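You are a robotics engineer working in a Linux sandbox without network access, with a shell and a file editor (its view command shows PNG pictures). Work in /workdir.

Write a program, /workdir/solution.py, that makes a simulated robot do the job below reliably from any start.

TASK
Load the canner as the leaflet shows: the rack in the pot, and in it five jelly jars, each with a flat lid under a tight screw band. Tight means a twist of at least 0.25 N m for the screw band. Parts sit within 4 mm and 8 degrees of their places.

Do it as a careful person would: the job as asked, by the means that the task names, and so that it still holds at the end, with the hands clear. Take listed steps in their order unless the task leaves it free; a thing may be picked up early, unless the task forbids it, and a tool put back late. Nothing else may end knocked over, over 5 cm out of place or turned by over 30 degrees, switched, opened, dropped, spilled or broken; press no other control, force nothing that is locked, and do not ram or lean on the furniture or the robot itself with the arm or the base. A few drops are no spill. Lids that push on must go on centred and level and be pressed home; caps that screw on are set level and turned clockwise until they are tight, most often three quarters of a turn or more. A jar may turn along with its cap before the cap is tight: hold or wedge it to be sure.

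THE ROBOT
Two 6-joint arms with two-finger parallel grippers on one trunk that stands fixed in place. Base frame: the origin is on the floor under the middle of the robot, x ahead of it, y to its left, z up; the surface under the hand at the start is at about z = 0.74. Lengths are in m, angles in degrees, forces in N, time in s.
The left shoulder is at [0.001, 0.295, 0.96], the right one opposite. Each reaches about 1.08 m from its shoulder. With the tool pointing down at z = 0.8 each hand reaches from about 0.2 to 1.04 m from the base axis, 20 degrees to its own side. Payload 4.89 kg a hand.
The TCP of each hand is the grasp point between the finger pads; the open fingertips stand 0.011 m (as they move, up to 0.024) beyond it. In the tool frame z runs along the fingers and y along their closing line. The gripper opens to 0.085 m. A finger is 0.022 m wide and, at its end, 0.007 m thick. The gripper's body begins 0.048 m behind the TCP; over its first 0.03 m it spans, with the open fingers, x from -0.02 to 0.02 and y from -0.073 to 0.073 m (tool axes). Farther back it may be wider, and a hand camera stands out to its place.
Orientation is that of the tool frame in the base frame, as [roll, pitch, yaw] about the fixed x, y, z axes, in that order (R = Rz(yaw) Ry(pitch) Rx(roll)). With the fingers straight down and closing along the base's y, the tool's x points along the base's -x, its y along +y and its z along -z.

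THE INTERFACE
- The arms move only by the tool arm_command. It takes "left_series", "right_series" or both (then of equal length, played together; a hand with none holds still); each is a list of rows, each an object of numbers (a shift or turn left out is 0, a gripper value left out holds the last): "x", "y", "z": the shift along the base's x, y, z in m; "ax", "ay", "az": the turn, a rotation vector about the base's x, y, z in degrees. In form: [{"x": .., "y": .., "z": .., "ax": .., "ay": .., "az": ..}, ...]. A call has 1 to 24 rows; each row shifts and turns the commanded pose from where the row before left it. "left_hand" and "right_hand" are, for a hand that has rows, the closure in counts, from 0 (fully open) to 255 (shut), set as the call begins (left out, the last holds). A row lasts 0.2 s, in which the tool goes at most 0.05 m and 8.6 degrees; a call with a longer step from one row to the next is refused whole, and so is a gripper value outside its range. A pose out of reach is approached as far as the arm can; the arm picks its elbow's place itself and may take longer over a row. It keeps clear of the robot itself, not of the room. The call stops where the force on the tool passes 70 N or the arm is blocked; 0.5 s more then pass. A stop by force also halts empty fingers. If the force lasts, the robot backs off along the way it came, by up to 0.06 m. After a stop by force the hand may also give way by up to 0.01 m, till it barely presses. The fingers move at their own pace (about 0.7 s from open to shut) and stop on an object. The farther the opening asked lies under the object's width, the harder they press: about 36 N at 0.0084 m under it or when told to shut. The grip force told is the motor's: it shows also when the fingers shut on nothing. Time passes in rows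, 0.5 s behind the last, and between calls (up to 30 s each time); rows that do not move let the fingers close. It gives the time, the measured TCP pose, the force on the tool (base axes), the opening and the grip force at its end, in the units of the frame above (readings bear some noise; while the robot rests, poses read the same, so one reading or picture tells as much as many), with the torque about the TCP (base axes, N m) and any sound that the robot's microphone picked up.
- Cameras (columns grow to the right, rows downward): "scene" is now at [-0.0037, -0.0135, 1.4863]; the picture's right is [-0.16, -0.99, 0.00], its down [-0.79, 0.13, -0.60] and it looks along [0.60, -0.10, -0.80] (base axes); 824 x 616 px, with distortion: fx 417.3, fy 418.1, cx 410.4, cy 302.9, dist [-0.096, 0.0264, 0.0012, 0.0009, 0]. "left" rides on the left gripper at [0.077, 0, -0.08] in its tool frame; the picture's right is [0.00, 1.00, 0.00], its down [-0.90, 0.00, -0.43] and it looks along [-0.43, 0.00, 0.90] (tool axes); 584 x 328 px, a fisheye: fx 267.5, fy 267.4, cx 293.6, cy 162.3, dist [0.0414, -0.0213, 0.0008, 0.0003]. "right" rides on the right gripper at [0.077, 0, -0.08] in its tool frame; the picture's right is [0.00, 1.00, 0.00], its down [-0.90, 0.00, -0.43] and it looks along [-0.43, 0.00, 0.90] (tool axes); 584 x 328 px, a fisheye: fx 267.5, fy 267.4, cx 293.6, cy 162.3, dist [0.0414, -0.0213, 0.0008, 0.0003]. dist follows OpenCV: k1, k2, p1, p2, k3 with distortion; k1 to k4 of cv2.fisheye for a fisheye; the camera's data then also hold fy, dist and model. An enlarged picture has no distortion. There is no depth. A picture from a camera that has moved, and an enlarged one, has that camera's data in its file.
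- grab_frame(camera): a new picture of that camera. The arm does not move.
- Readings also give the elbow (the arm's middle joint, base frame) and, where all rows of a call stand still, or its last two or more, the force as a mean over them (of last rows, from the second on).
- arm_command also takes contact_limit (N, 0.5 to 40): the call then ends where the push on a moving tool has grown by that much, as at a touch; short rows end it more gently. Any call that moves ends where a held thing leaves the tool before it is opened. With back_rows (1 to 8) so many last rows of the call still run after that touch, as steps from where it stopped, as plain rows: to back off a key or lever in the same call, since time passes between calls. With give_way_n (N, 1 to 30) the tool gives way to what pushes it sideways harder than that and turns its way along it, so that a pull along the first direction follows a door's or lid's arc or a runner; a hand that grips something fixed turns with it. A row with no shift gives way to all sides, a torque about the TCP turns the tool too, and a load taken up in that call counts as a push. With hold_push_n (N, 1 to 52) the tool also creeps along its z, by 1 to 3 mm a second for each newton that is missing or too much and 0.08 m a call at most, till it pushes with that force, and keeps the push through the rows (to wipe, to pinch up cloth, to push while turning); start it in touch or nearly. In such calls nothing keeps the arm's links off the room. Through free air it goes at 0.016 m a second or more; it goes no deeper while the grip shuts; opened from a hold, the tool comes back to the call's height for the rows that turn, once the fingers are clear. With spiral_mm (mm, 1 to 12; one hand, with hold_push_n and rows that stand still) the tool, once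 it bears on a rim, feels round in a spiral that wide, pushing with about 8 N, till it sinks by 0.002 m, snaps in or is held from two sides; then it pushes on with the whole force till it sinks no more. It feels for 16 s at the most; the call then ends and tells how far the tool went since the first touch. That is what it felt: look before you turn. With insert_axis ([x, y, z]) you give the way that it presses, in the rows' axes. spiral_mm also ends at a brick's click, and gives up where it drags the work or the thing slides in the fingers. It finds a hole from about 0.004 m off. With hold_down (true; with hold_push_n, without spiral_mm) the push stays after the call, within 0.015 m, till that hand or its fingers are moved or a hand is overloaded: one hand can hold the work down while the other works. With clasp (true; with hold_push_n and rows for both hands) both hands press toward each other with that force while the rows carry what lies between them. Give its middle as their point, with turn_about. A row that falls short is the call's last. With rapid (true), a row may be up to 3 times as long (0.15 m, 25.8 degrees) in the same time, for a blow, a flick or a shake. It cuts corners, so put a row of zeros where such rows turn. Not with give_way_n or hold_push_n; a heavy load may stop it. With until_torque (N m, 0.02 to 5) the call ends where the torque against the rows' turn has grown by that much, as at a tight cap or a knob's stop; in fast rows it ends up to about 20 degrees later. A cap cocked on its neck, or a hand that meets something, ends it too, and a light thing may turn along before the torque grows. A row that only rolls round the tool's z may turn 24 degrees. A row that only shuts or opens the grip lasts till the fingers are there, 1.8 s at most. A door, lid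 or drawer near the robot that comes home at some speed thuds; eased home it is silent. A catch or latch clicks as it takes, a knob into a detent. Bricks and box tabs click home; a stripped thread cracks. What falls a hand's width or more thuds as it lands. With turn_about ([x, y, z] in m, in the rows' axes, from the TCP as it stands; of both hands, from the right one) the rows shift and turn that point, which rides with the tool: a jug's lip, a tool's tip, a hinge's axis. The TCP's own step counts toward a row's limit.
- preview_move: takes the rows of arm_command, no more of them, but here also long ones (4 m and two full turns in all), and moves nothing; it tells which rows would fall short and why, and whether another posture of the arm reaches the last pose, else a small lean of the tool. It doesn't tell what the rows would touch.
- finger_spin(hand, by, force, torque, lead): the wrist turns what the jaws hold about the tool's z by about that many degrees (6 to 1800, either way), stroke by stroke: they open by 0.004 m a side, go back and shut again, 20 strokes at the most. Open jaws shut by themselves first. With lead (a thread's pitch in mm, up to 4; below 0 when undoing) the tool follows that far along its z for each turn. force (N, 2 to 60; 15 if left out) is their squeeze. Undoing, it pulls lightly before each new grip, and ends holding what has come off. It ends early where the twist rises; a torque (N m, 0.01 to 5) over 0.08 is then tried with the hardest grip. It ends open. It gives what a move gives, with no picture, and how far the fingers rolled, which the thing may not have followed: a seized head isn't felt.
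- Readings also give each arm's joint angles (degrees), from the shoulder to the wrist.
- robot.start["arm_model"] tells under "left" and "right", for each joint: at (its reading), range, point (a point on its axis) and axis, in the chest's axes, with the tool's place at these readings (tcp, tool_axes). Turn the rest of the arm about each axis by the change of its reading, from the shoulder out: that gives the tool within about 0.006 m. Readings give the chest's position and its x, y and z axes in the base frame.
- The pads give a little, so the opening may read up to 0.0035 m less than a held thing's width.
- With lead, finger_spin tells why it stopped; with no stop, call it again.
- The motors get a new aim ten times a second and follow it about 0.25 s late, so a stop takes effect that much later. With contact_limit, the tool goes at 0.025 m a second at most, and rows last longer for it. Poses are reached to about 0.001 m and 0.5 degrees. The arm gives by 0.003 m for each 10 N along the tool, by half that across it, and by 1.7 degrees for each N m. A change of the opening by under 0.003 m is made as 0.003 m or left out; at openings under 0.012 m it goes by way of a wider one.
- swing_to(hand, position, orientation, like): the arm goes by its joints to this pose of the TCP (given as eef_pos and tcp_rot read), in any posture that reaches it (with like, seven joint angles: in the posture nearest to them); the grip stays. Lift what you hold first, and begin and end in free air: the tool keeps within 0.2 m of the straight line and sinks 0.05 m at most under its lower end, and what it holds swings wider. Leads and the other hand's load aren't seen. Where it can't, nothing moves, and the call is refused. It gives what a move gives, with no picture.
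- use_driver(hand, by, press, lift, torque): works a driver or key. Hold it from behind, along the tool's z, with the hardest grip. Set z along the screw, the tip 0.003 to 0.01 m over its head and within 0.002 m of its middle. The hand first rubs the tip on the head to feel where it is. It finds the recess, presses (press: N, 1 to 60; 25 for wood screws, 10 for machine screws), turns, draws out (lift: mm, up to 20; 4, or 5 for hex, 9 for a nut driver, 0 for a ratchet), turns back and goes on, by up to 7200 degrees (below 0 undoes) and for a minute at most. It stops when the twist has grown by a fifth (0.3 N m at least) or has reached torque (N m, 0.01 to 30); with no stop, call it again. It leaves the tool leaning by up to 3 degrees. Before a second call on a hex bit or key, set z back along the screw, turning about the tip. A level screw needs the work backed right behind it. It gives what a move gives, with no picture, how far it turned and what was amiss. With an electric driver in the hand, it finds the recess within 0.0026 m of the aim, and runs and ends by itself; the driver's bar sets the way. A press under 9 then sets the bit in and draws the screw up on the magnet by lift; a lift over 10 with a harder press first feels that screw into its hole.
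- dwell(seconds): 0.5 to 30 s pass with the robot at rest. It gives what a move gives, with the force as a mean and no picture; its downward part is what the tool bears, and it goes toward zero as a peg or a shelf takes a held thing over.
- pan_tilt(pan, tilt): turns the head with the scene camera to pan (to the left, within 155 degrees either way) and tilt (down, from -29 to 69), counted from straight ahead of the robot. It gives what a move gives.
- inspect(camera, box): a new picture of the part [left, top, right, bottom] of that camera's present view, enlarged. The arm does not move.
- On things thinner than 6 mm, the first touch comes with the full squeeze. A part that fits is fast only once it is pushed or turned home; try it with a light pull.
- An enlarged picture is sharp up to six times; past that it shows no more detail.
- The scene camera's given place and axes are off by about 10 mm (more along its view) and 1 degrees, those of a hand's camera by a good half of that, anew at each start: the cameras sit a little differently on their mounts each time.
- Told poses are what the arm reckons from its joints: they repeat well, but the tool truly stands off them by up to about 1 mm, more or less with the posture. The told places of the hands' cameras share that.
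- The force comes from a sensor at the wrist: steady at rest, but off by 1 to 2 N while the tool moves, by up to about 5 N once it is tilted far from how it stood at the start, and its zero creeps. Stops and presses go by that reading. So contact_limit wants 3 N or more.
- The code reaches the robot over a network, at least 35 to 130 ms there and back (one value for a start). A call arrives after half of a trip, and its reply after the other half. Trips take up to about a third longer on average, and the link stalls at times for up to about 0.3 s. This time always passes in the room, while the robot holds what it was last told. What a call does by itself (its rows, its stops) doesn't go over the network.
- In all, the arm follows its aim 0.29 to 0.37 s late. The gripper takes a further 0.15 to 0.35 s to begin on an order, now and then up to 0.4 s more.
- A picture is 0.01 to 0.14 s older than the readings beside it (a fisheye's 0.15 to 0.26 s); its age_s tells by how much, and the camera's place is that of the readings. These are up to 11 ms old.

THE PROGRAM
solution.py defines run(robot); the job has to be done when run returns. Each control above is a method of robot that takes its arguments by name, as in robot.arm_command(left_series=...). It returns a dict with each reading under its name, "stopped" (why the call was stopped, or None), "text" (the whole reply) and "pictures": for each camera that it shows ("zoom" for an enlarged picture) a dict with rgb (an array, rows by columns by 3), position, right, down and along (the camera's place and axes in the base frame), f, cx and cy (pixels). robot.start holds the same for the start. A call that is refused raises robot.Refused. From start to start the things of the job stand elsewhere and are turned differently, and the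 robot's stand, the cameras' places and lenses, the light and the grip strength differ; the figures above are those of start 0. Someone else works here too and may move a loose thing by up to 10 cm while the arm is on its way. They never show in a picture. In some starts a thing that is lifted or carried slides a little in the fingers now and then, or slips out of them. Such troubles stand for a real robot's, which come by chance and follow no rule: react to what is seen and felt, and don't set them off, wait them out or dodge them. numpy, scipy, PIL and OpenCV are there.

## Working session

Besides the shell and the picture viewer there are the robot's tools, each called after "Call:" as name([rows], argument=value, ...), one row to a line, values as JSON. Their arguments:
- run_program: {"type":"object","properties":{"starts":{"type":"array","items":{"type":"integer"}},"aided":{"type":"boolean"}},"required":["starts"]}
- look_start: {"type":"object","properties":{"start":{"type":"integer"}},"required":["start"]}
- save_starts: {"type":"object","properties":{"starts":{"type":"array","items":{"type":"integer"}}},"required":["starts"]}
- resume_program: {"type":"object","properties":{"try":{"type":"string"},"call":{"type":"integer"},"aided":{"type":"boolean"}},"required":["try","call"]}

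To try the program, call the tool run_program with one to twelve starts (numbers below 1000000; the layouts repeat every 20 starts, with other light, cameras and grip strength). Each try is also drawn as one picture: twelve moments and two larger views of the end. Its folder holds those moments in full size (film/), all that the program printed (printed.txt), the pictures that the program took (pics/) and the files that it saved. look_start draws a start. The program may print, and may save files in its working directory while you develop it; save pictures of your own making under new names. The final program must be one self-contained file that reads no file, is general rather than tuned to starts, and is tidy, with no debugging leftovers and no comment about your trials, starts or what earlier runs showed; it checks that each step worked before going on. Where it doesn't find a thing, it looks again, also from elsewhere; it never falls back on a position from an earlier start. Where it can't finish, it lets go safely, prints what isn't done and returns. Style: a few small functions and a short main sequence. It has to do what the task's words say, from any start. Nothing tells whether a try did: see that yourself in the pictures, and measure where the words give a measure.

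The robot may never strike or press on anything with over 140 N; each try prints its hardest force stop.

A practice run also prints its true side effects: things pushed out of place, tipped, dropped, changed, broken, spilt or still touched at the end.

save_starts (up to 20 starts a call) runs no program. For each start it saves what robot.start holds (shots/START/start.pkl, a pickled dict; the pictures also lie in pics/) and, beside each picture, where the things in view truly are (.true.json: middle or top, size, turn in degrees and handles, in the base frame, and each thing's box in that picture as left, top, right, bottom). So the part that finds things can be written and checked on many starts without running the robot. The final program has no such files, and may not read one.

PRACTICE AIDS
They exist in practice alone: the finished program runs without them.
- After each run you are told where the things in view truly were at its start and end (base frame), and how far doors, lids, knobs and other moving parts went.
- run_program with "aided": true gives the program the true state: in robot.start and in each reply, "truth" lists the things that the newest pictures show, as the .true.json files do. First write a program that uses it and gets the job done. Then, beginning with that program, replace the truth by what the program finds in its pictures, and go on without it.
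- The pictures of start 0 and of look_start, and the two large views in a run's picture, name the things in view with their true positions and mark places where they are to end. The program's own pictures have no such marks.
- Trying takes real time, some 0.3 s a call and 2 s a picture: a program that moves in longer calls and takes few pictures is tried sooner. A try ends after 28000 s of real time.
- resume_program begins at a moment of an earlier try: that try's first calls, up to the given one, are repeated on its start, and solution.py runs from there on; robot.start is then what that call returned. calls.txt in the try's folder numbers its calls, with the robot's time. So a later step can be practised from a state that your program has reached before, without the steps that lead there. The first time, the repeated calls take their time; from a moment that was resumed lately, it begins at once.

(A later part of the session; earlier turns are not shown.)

View /workdir/runs/002_start0/pics/001_zoom.png

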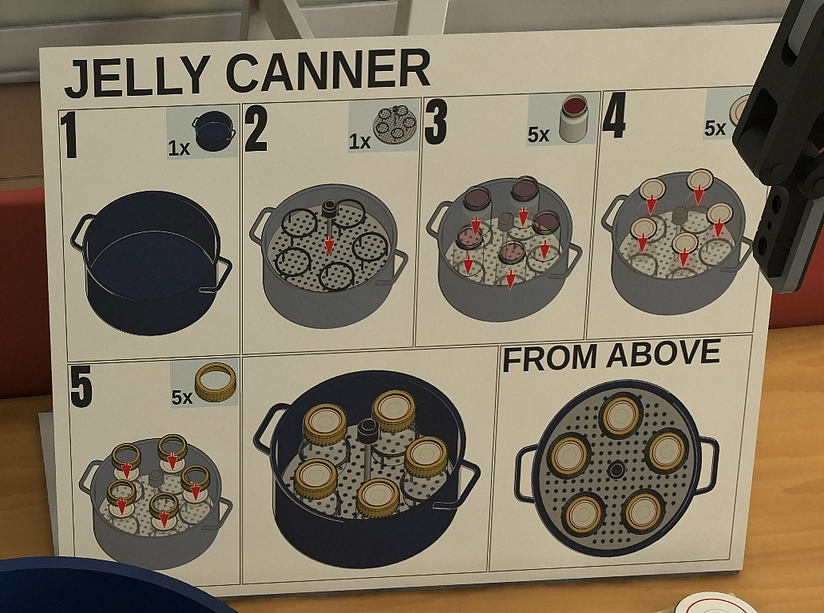

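View /workdir/runs/002_start0/pics/002_zoom.png

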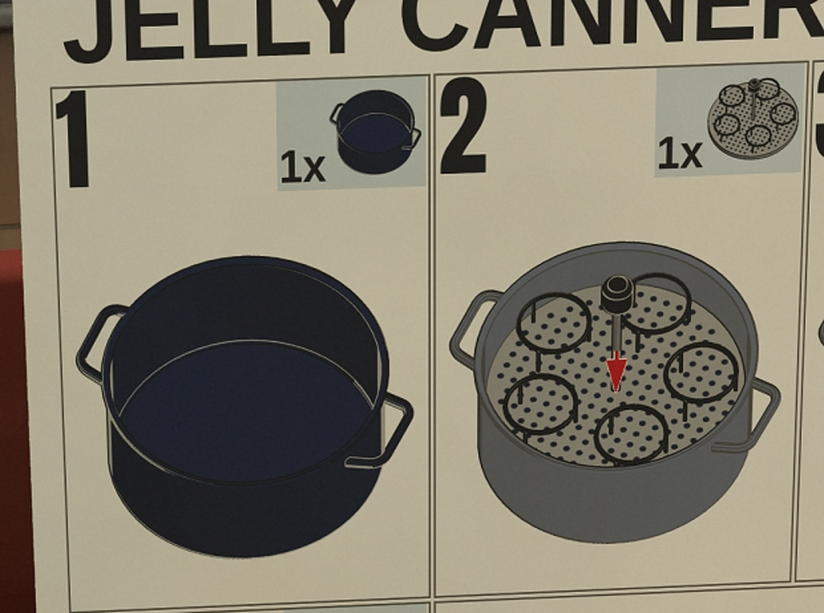

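View /workdir/runs/002_start0/pics/003_zoom.png

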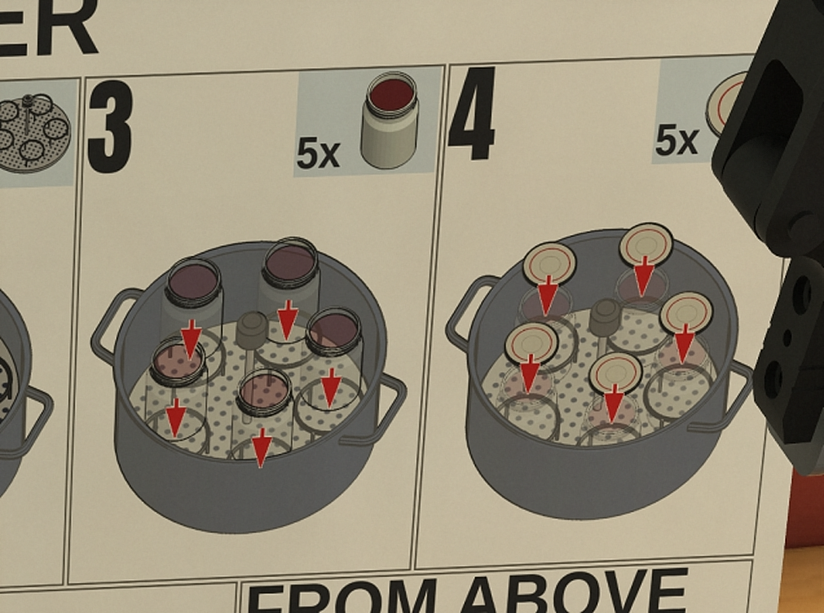

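View /workdir/runs/002_start0/pics/004_zoom.png

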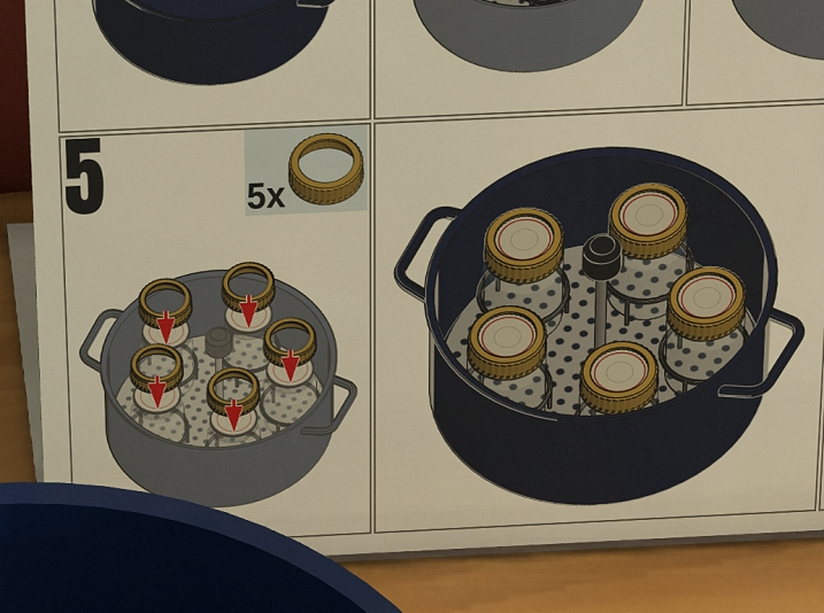

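View /workdir/runs/002_start0/pics/005_zoom.png

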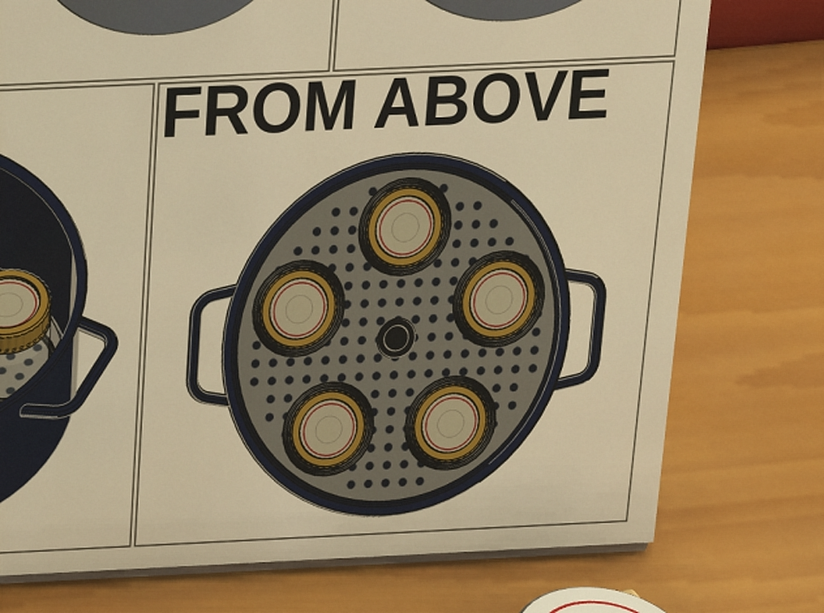

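View /workdir/runs/002_start0/film.png

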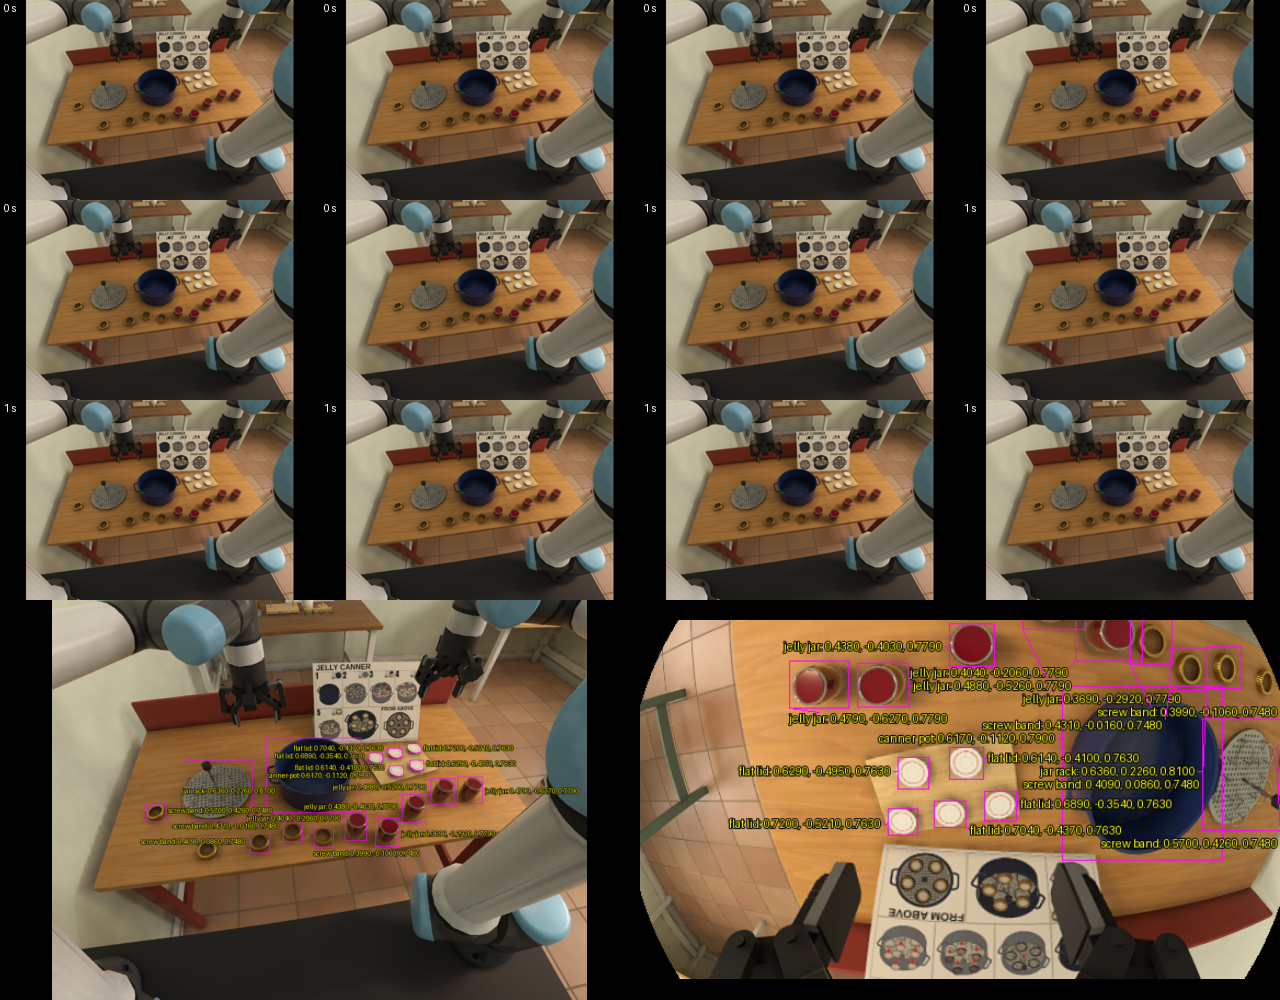

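View /workdir/runs/002_start0/pics/006_zoom.png

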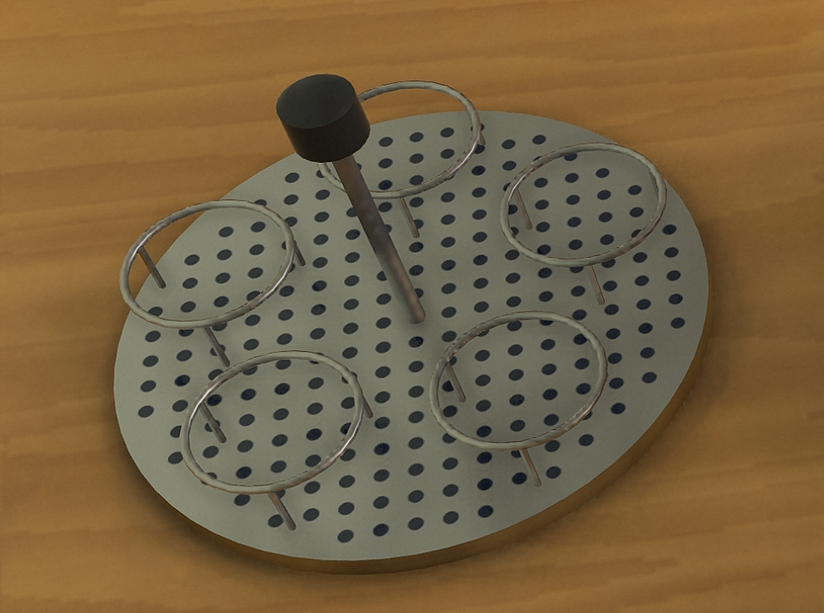

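View /workdir/runs/002_start0/pics/007_zoom.png

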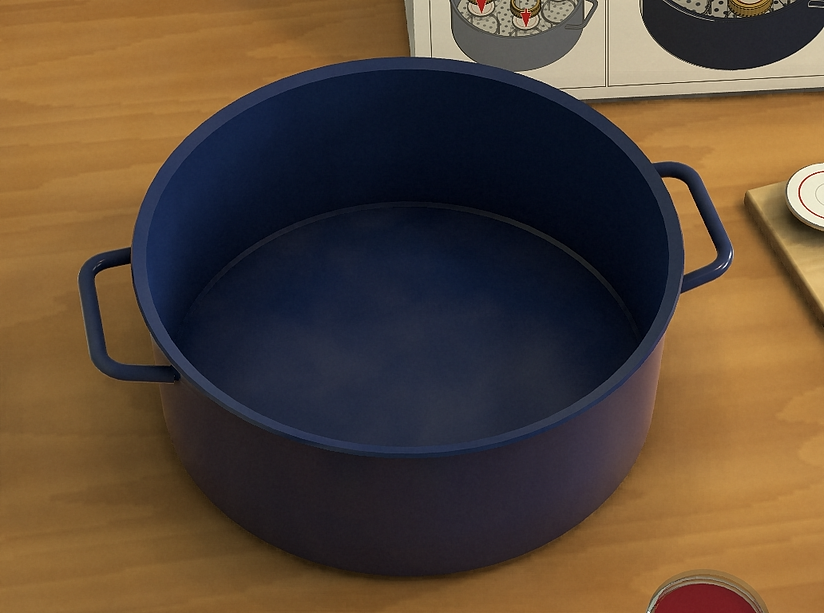

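View /workdir/runs/002_start0/pics/008_zoom.png

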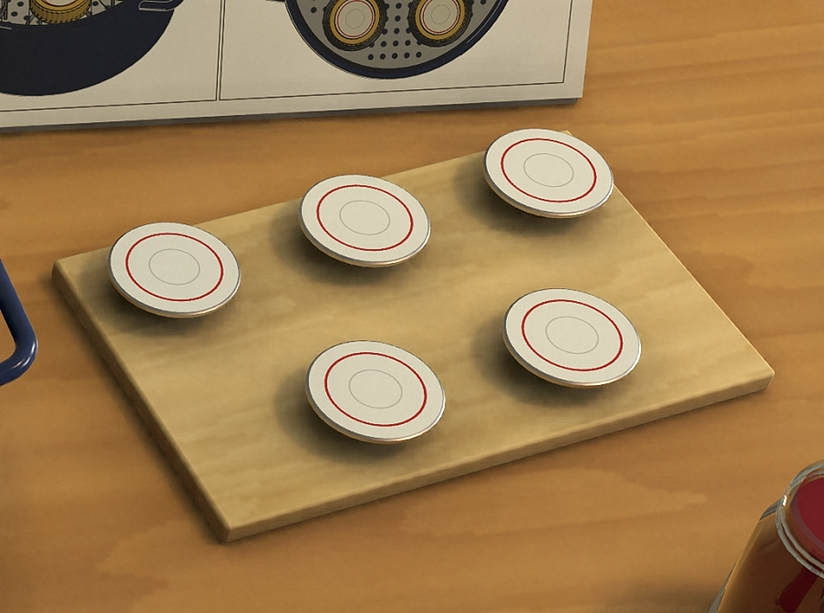

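View /workdir/runs/002_start0/pics/009_zoom.png

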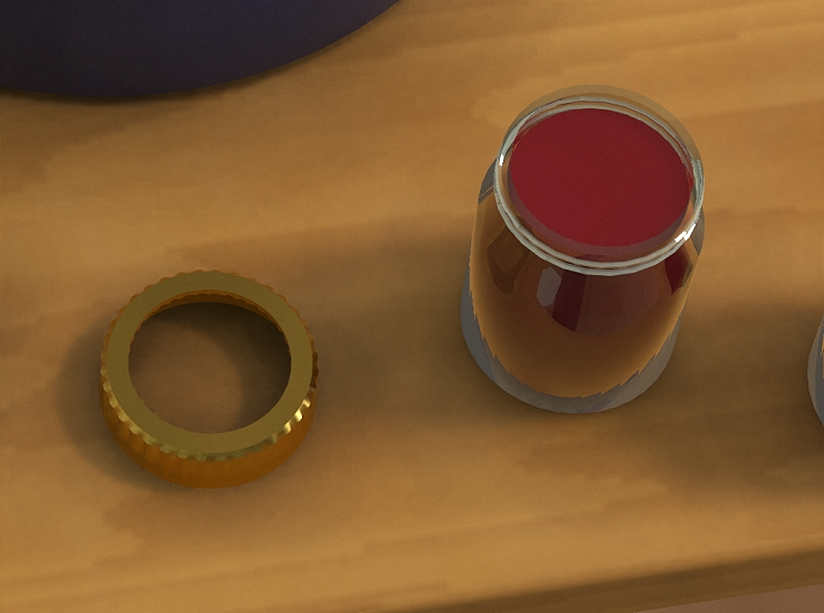

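```bash
cd /workdir; cat > /tmp/a.py <<'E'
import json,pickle,numpy as np,cv2
ims=[]
for s in range(20):
    st=pickle.load(open(f'shots/{s}/start.pkl','rb'))
    th={}
    for c in ['scene','left','right']:
        for t in json.load(open(f'shots/{s}/pics/000_{c}.true.json'))['things']:
            th[(t['name'],tuple(t['centre']))]=t
    print('---',s,st['left_eef_pos'],st['right_eef_pos'],st['head pan, tilt'],st['chest position'],np.round(st['pictures']['scene']['position'],2),st['pictures']['scene']['rgb'].shape,st['pictures']['left']['rgb'].shape)
    for n in sorted(set(k[0] for k in th)):
        L=[t for t in th.values() if t['name']==n]
        print('  ',n,L[0]['size'],L[0]['foot_top_z'],' '.join('(%.2f,%.2f)'%tuple(t['centre'][:2]) for t in L), L[0]['yaw'])
    ims.append(cv2.resize(st['pictures']['scene']['rgb'][:,:,::-1],(618,462),interpolation=cv2.INTER_AREA))
for k in range(4):
    pass
ims+= [ims[0]*0]*4
for k in range(4):
    cv2.imwrite(f'/tmp/m{k}.jpg',np.vstack([np.hstack(ims[6*k:6*k+3]),np.hstack(ims[6*k+3:6*k+6])]))
print(st['pictures']['left'].keys(), st.keys())
E
python3 /tmp/a.py
```

```text
--- 0 [0.5595, 0.0347, 1.0737] [0.549, -0.4178, 1.1136] [-9.3, 52.9] [0.0, -0.0, 0.9598] [-0.   -0.01  1.49] (616, 824, 3) (328, 584, 3)
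   canner pot [0.304, 0.254, 0.101] [0.74, 0.841] (0.62,-0.11) -86.0
   flat lid [0.052, 0.052, 0.002] [0.762, 0.764] (0.69,-0.35) (0.70,-0.44) (0.72,-0.52) (0.61,-0.41) (0.63,-0.49) -80.0
   jar rack [0.236, 0.236, 0.14] [0.74, 0.88] (0.64,0.23) -86.0
   jelly jar [0.058, 0.058, 0.078] [0.74, 0.818] (0.40,-0.21) (0.37,-0.29) (0.44,-0.40) (0.49,-0.53) (0.48,-0.63) -89.0
   screw band [0.059, 0.059, 0.016] [0.74, 0.756] (0.40,-0.11) (0.43,-0.02) (0.41,0.09) (0.57,0.43) -105.0
--- 1 [0.5903, 0.15, 1.0363] [0.5884, -0.2242, 1.0397] [-1.6, 45.5] [0.0, -0.0002, 0.96] [ 0.01 -0.    1.5 ] (616, 824, 3) (328, 584, 3)
   canner pot [0.304, 0.254, 0.101] [0.74, 0.841] (0.81,-0.01) -87.0
   flat lid [0.052, 0.052, 0.002] [0.762, 0.764] (0.88,-0.26) (0.88,-0.34) (0.87,-0.43) (0.80,-0.29) (0.79,-0.38) -93.0
   jar rack [0.236, 0.236, 0.14] [0.74, 0.88] (0.89,0.32) 157.0
   jelly jar [0.058, 0.058, 0.078] [0.74, 0.818] (0.56,-0.11) (0.60,-0.24) (0.69,-0.24) (0.68,-0.38) (0.60,-0.55) 46.0
   screw band [0.059, 0.059, 0.016] [0.74, 0.756] (0.61,0.02) (0.61,0.17) (0.65,0.26) (0.65,0.52) -91.0
--- 2 [0.5861, 0.2494, 1.1087] [0.6645, -0.4292, 1.0722] [2.6, 48.9] [-0.0, 0.0001, 0.9599] [0.   0.   1.49] (616, 824, 3) (328, 584, 3)
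   canner pot [0.304, 0.254, 0.101] [0.74, 0.841] (0.64,0.02) -94.0
   flat lid [0.052, 0.052, 0.002] [0.762, 0.764] (0.72,-0.20) (0.72,-0.29) (0.72,-0.38) (0.64,-0.25) (0.64,-0.33) -90.0
   jar rack [0.236, 0.236, 0.14] [0.74, 0.88] (0.67,0.41) 143.0
   jelly jar [0.058, 0.058, 0.078] [0.74, 0.818] (0.45,-0.02) (0.51,-0.20) (0.48,-0.33) (0.64,-0.47) (0.54,-0.50) 17.0
   screw band [0.059, 0.059, 0.016] [0.74, 0.756] (0.43,0.07) (0.45,0.15) (0.44,0.24) (0.45,0.35) -92.0
--- 3 [0.5732, 0.245, 1.0631] [0.6037, -0.2588, 1.0178] [3.3, 47.9] [-0.0001, -0.0001, 0.96] [0.   0.01 1.49] (616, 824, 3) (328, 584, 3)
   canner pot [0.304, 0.254, 0.101] [0.74, 0.841] (0.70,0.01) -87.0
   flat lid [0.052, 0.052, 0.002] [0.762, 0.764] (0.79,-0.22) (0.79,-0.31) (0.80,-0.39) (0.71,-0.27) (0.71,-0.36) -86.0
   jar rack [0.236, 0.236, 0.14] [0.74, 0.88] (0.68,0.31) 3.0
   jelly jar [0.058, 0.058, 0.078] [0.74, 0.818] (0.49,-0.03) (0.60,-0.21) (0.50,-0.19) (0.52,-0.48) (0.58,-0.35) 154.0
   screw band [0.059, 0.059, 0.016] [0.74, 0.756] (0.50,0.07) (0.47,0.16) (0.48,0.26) (0.50,0.36) -83.0
--- 4 [0.5426, 0.1409, 1.0235] [0.5413, -0.3693, 1.0547] [1.7, 48.7] [-0.0003, -0.0, 0.9601] [0.   0.   1.49] (616, 824, 3) (328, 584, 3)
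   canner pot [0.304, 0.254, 0.101] [0.74, 0.841] (0.71,-0.02) -91.0
   flat lid [0.052, 0.052, 0.002] [0.762, 0.764] (0.80,-0.25) (0.80,-0.34) (0.80,-0.42) (0.72,-0.29) (0.72,-0.38) -90.0
   jar rack [0.236, 0.236, 0.14] [0.74, 0.88] (0.81,0.32) -33.0
   jelly jar [0.058, 0.058, 0.078] [0.74, 0.818] (0.50,-0.10) (0.55,-0.31) (0.53,-0.20) (0.54,-0.41) (0.55,-0.52) -152.0
   screw band [0.059, 0.059, 0.016] [0.74, 0.756] (0.50,0.02) (0.52,0.18) (0.57,0.39) (0.55,0.27) -97.0
--- 5 [0.5368, 0.1615, 1.018] [0.5884, -0.2226, 1.0751] [1.9, 46.5] [-0.0001, 0.0001, 0.96] [0.  0.  1.5] (616, 824, 3) (328, 584, 3)
   canner pot [0.304, 0.254, 0.101] [0.74, 0.841] (0.76,0.08) -84.0
   flat lid [0.052, 0.052, 0.002] [0.762, 0.764] (0.85,-0.16) (0.84,-0.24) (0.83,-0.33) (0.76,-0.19) (0.75,-0.27) -99.0
   jar rack [0.236, 0.236, 0.14] [0.74, 0.88] (0.87,0.46) -108.0
   jelly jar [0.058, 0.058, 0.078] [0.74, 0.818] (0.53,-0.17) (0.56,-0.06) (0.55,-0.48) (0.65,-0.21) (0.60,-0.34) 101.0
   screw band [0.059, 0.059, 0.016] [0.74, 0.756] (0.54,0.11) (0.66,0.32) (0.54,0.26) (0.55,0.38) -150.0
--- 6 [0.6699, 0.3113, 1.036] [0.6528, -0.2468, 1.0485] [0.0, 46.3] [0.0, 0.0001, 0.9602] [ 0.  -0.   1.5] (616, 824, 3) (328, 584, 3)
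   canner pot [0.304, 0.254, 0.101] [0.74, 0.841] (0.76,0.06) -85.0
   flat lid [0.052, 0.052, 0.002] [0.762, 0.764] (0.82,-0.20) (0.82,-0.28) (0.82,-0.37) (0.73,-0.24) (0.73,-0.32) -90.0
   jar rack [0.236, 0.236, 0.14] [0.74, 0.88] (0.83,0.38) -89.0
   jelly jar [0.058, 0.058, 0.078] [0.74, 0.818] (0.55,-0.04) (0.52,-0.21) (0.65,-0.24) (0.64,-0.35) (0.68,-0.47) -114.0
   screw band [0.059, 0.059, 0.016] [0.74, 0.756] (0.54,0.08) (0.55,0.16) (0.65,0.33) (0.56,0.36) -180.0
--- 7 [0.5524, 0.3293, 1.0639] [0.5106, -0.2332, 1.0826] [2.5, 46.7] [-0.0001, -0.0001, 0.96] [0.  0.  1.5] (616, 824, 3) (328, 584, 3)
   canner pot [0.304, 0.254, 0.101] [0.74, 0.841] (0.76,0.09) 90.0
   flat lid [0.052, 0.052, 0.002] [0.762, 0.764] (0.84,-0.18) (0.85,-0.27) (0.85,-0.35) (0.76,-0.23) (0.77,-0.32) -87.0
   jar rack [0.236, 0.236, 0.14] [0.74, 0.88] (0.92,0.45) -143.0
   jelly jar [0.058, 0.058, 0.078] [0.74, 0.818] (0.55,0.01) (0.64,-0.31) (0.58,-0.15) (0.55,-0.25) (0.57,-0.43) -69.0
   screw band [0.059, 0.059, 0.016] [0.74, 0.756] (0.52,0.12) (0.54,0.22) (0.55,0.30) (0.58,0.51) 113.0
--- 8 [0.5273, 0.1909, 1.1129] [0.5193, -0.3318, 1.0904] [-0.5, 43.4] [0.0001, -0.0001, 0.96] [ 0.01 -0.    1.5 ] (616, 824, 3) (328, 584, 3)
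   canner pot [0.304, 0.254, 0.101] [0.74, 0.841] (0.64,0.00) -90.0
   flat lid [0.052, 0.052, 0.002] [0.762, 0.764] (0.71,-0.25) (0.71,-0.34) (0.71,-0.42) (0.63,-0.29) (0.63,-0.38) -90.0
   jar rack [0.236, 0.236, 0.14] [0.74, 0.88] (0.76,0.29) 93.0
   jelly jar [0.058, 0.058, 0.078] [0.74, 0.818] (0.45,-0.02) (0.41,-0.17) (0.45,-0.27) (0.54,-0.34) (0.52,-0.50) -77.0
   screw band [0.059, 0.059, 0.016] [0.74, 0.756] (0.46,0.07) (0.45,0.36) (0.56,0.25) (0.46,0.24) -102.0
--- 9 [0.6169, 0.1549, 1.049] [0.5894, -0.3671, 1.013] [-4.9, 45.8] [-0.0, 0.0001, 0.9602] [ 0.   -0.01  1.5 ] (616, 824, 3) (328, 584, 3)
   canner pot [0.304, 0.254, 0.101] [0.74, 0.841] (0.76,-0.08) -81.0
   flat lid [0.052, 0.052, 0.002] [0.762, 0.764] (0.83,-0.32) (0.82,-0.41) (0.81,-0.49) (0.74,-0.36) (0.73,-0.44) -96.0
   jar rack [0.236, 0.236, 0.14] [0.74, 0.88] (0.80,0.30) -167.0
   jelly jar [0.058, 0.058, 0.078] [0.74, 0.818] (0.56,-0.15) (0.54,-0.24) (0.63,-0.52) (0.55,-0.41) (0.53,-0.54) -99.0
   screw band [0.059, 0.059, 0.016] [0.74, 0.756] (0.56,-0.05) (0.56,0.06) (0.54,0.16) (0.55,0.24) 88.0
--- 10 [0.5665, 0.2873, 1.0089] [0.5006, -0.2532, 1.1114] [3.6, 51.1] [-0.0002, -0.0, 0.96] [-0.    0.01  1.49] (616, 824, 3) (328, 584, 3)
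   canner pot [0.304, 0.254, 0.101] [0.74, 0.841] (0.60,0.12) 180.0
   flat lid [0.052, 0.052, 0.002] [0.762, 0.764] (0.66,-0.18) (0.67,-0.27) (0.68,-0.35) (0.58,-0.23) (0.59,-0.32) -85.0
   jar rack [0.236, 0.236, 0.14] [0.74, 0.88] (0.64,0.40) -86.0
   jelly jar [0.058, 0.058, 0.078] [0.74, 0.818] (0.57,-0.07) (0.45,-0.10) (0.39,-0.21) (0.49,-0.32) (0.44,-0.45) 69.0
   screw band [0.059, 0.059, 0.016] [0.74, 0.756] (0.40,0.00) (0.39,0.16) (0.45,0.30) (0.38,0.39) -86.0
--- 11 [0.5501, 0.1073, 1.1033] [0.5365, -0.353, 1.1142] [-7.8, 49.3] [0.0, -0.0, 0.9599] [ 0.   -0.01  1.49] (616, 824, 3) (328, 584, 3)
   canner pot [0.304, 0.254, 0.101] [0.74, 0.841] (0.67,-0.05) -84.0
   flat lid [0.052, 0.052, 0.002] [0.762, 0.764] (0.71,-0.29) (0.71,-0.38) (0.71,-0.47) (0.63,-0.34) (0.63,-0.42) -90.0
   jar rack [0.236, 0.236, 0.14] [0.74, 0.88] (0.76,0.31) -106.0
   jelly jar [0.058, 0.058, 0.078] [0.74, 0.818] (0.46,-0.16) (0.51,-0.46) (0.55,-0.37) (0.46,-0.29) (0.44,-0.58) -78.0
   screw band [0.059, 0.059, 0.016] [0.74, 0.756] (0.45,-0.06) (0.45,0.12) (0.42,0.27) (0.52,0.40) -115.0
--- 12 [0.5325, 0.1758, 1.0807] [0.6347, -0.2466, 1.062] [-0.2, 44.7] [0.0, 0.0, 0.96] [ 0.01 -0.    1.5 ] (616, 824, 3) (328, 584, 3)
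   canner pot [0.304, 0.254, 0.101] [0.74, 0.841] (0.78,0.01) -91.0
   flat lid [0.052, 0.052, 0.002] [0.762, 0.764] (0.89,-0.22) (0.89,-0.31) (0.88,-0.39) (0.81,-0.26) (0.80,-0.34) -95.0
   jar rack [0.236, 0.236, 0.14] [0.74, 0.88] (0.96,0.31) 94.0
   jelly jar [0.058, 0.058, 0.078] [0.74, 0.818] (0.58,-0.05) (0.59,-0.22) (0.69,-0.23) (0.59,-0.48) (0.63,-0.38) -86.0
   screw band [0.059, 0.059, 0.016] [0.74, 0.756] (0.59,0.14) (0.68,0.26) (0.70,0.41) (0.58,0.37) -93.0
--- 13 [0.6245, 0.1011, 1.0341] [0.6054, -0.5269, 1.0283] [-5.4, 47.9] [0.0001, 0.0001, 0.9598] [ 0.   -0.01  1.49] (616, 824, 3) (328, 584, 3)
   canner pot [0.304, 0.254, 0.101] [0.74, 0.841] (0.77,-0.09) -92.0
   flat lid [0.052, 0.052, 0.002] [0.762, 0.764] (0.79,-0.31) (0.80,-0.40) (0.82,-0.48) (0.71,-0.37) (0.73,-0.45) -81.0
   jar rack [0.236, 0.236, 0.14] [0.74, 0.88] (0.85,0.32) 8.0
   jelly jar [0.058, 0.058, 0.078] [0.74, 0.818] (0.56,-0.12) (0.61,-0.30) (0.61,-0.40) (0.56,-0.21) (0.59,-0.54) -82.0
   screw band [0.059, 0.059, 0.016] [0.74, 0.756] (0.54,-0.03) (0.59,0.07) (0.60,0.20) (0.69,0.13) -87.0
--- 14 [0.5553, 0.0766, 1.0226] [0.4327, -0.42, 1.0568] [-1.8, 49.4] [0.0001, -0.0001, 0.9599] [ 0.   -0.    1.49] (616, 824, 3) (328, 584, 3)
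   canner pot [0.304, 0.254, 0.101] [0.74, 0.841] (0.59,-0.07) -88.0
   flat lid [0.052, 0.052, 0.002] [0.762, 0.764] (0.68,-0.29) (0.68,-0.37) (0.68,-0.46) (0.60,-0.33) (0.59,-0.41) -93.0
   jar rack [0.236, 0.236, 0.14] [0.74, 0.88] (0.73,0.27) -37.0
   jelly jar [0.058, 0.058, 0.078] [0.74, 0.818] (0.41,-0.15) (0.39,-0.28) (0.43,-0.48) (0.41,-0.39) (0.48,-0.29) -87.0
   screw band [0.059, 0.059, 0.016] [0.74, 0.756] (0.39,-0.06) (0.40,0.05) (0.43,0.14) (0.40,0.26) -109.0
--- 15 [0.5591, 0.0388, 1.0593] [0.5476, -0.5414, 1.0466] [-8.0, 46.7] [0.0, -0.0, 0.9601] [ 0.   -0.01  1.5 ] (616, 824, 3) (328, 584, 3)
   canner pot [0.304, 0.254, 0.101] [0.74, 0.841] (0.74,-0.14) -90.0
   flat lid [0.052, 0.052, 0.002] [0.762, 0.764] (0.84,-0.38) (0.82,-0.46) (0.79,-0.54) (0.75,-0.40) (0.72,-0.48) -107.0
   jar rack [0.236, 0.236, 0.14] [0.74, 0.88] (0.89,0.21) -155.0
   jelly jar [0.058, 0.058, 0.078] [0.74, 0.818] (0.62,-0.39) (0.55,-0.28) (0.56,-0.61) (0.54,-0.47) (0.69,-0.65) 93.0
   screw band [0.059, 0.059, 0.016] [0.74, 0.756] (0.52,-0.15) (0.55,-0.01) (0.66,0.20) (0.55,0.15) 82.0
--- 16 [0.4735, 0.0121, 1.0975] [0.6065, -0.4753, 1.0386] [-4.1, 49.0] [-0.0001, -0.0001, 0.9601] [ 0.   -0.01  1.49] (616, 824, 3) (328, 584, 3)
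   canner pot [0.304, 0.254, 0.101] [0.74, 0.841] (0.64,-0.08) -94.0
   flat lid [0.052, 0.052, 0.002] [0.762, 0.764] (0.72,-0.30) (0.71,-0.39) (0.70,-0.47) (0.63,-0.34) (0.62,-0.42) -95.0
   jar rack [0.236, 0.236, 0.14] [0.74, 0.88] (0.72,0.31) -139.0
   jelly jar [0.058, 0.058, 0.078] [0.74, 0.818] (0.44,-0.14) (0.45,-0.26) (0.46,-0.55) (0.53,-0.39) (0.45,-0.41) -83.0
   screw band [0.059, 0.059, 0.016] [0.74, 0.756] (0.42,-0.05) (0.45,0.05) (0.46,0.14) (0.46,0.23) -150.0
--- 17 [0.5452, 0.1294, 1.0319] [0.469, -0.3724, 1.0179] [-3.3, 44.0] [-0.0001, 0.0, 0.9601] [ 0.01 -0.01  1.5 ] (616, 824, 3) (328, 584, 3)
   canner pot [0.304, 0.254, 0.101] [0.74, 0.841] (0.81,-0.07) -99.0
   flat lid [0.052, 0.052, 0.002] [0.762, 0.764] (0.92,-0.34) (0.92,-0.42) (0.92,-0.51) (0.83,-0.38) (0.83,-0.47) -90.0
   jar rack [0.236, 0.236, 0.14] [0.74, 0.88] (0.90,0.38) -103.0
   jelly jar [0.058, 0.058, 0.078] [0.74, 0.818] (0.59,-0.17) (0.60,-0.26) (0.70,-0.36) (0.75,-0.62) (0.69,-0.48) -94.0
   screw band [0.059, 0.059, 0.016] [0.74, 0.756] (0.60,-0.02) (0.61,0.07) (0.59,0.16) (0.62,0.26) -96.0
--- 18 [0.5544, 0.0837, 1.0899] [0.529, -0.5206, 1.0861] [-10.6, 53.3] [0.0, 0.0001, 0.9599] [-0.   -0.02  1.49] (616, 824, 3) (328, 584, 3)
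   canner pot [0.304, 0.254, 0.101] [0.74, 0.841] (0.64,-0.12) -93.0
   flat lid [0.052, 0.052, 0.002] [0.762, 0.764] (0.74,-0.39) (0.74,-0.47) (0.73,-0.56) (0.66,-0.42) (0.65,-0.51) -95.0
   jar rack [0.236, 0.236, 0.14] [0.74, 0.88] (0.69,0.26) 62.0
   jelly jar [0.058, 0.058, 0.078] [0.74, 0.818] (0.43,-0.17) (0.44,-0.29) (0.55,-0.37) (0.49,-0.49) (0.50,-0.65) -93.0
   screw band [0.059, 0.059, 0.016] [0.74, 0.756] (0.43,-0.08) (0.45,0.02) (0.48,0.10) (0.46,0.23) -51.0
--- 19 [0.5244, 0.1979, 1.1037] [0.5601, -0.3016, 1.0355] [3.2, 48.0] [-0.0, 0.0001, 0.9599] [0.   0.   1.49] (616, 824, 3) (328, 584, 3)
   canner pot [0.304, 0.254, 0.101] [0.74, 0.841] (0.72,0.02) -97.0
   flat lid [0.052, 0.052, 0.002] [0.762, 0.764] (0.79,-0.21) (0.80,-0.30) (0.81,-0.38) (0.71,-0.27) (0.72,-0.35) -81.0
   jar rack [0.236, 0.236, 0.14] [0.74, 0.88] (0.80,0.36) 107.0
   jelly jar [0.058, 0.058, 0.078] [0.74, 0.818] (0.50,-0.10) (0.49,-0.21) (0.59,-0.20) (0.49,-0.36) (0.60,-0.38) -75.0
   screw band [0.059, 0.059, 0.016] [0.74, 0.756] (0.50,-0.00) (0.49,0.09) (0.51,0.23) (0.54,0.41) 75.0
dict_keys(['position', 'right', 'down', 'along', 'f', 'cx', 'cy', 'fy', 'dist', 'model', 'age_s', 'rgb']) dict_keys(['stopped', 'text', 'clock', 'left_eef_pos', 'left_tcp_rot', 'left_force', 'left_wrist_torque', 'left_width', 'left_gripper_force', 'left_joint angles', 'left_elbow', 'right_eef_pos', 'right_tcp_rot', 'right_force', 'right_wrist_torque', 'right_width', 'right_gripper_force', 'right_joint angles', 'right_elbow', 'chest position', 'chest axes', 'head pan, tilt', 'pictures', 'arm_model'])
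```

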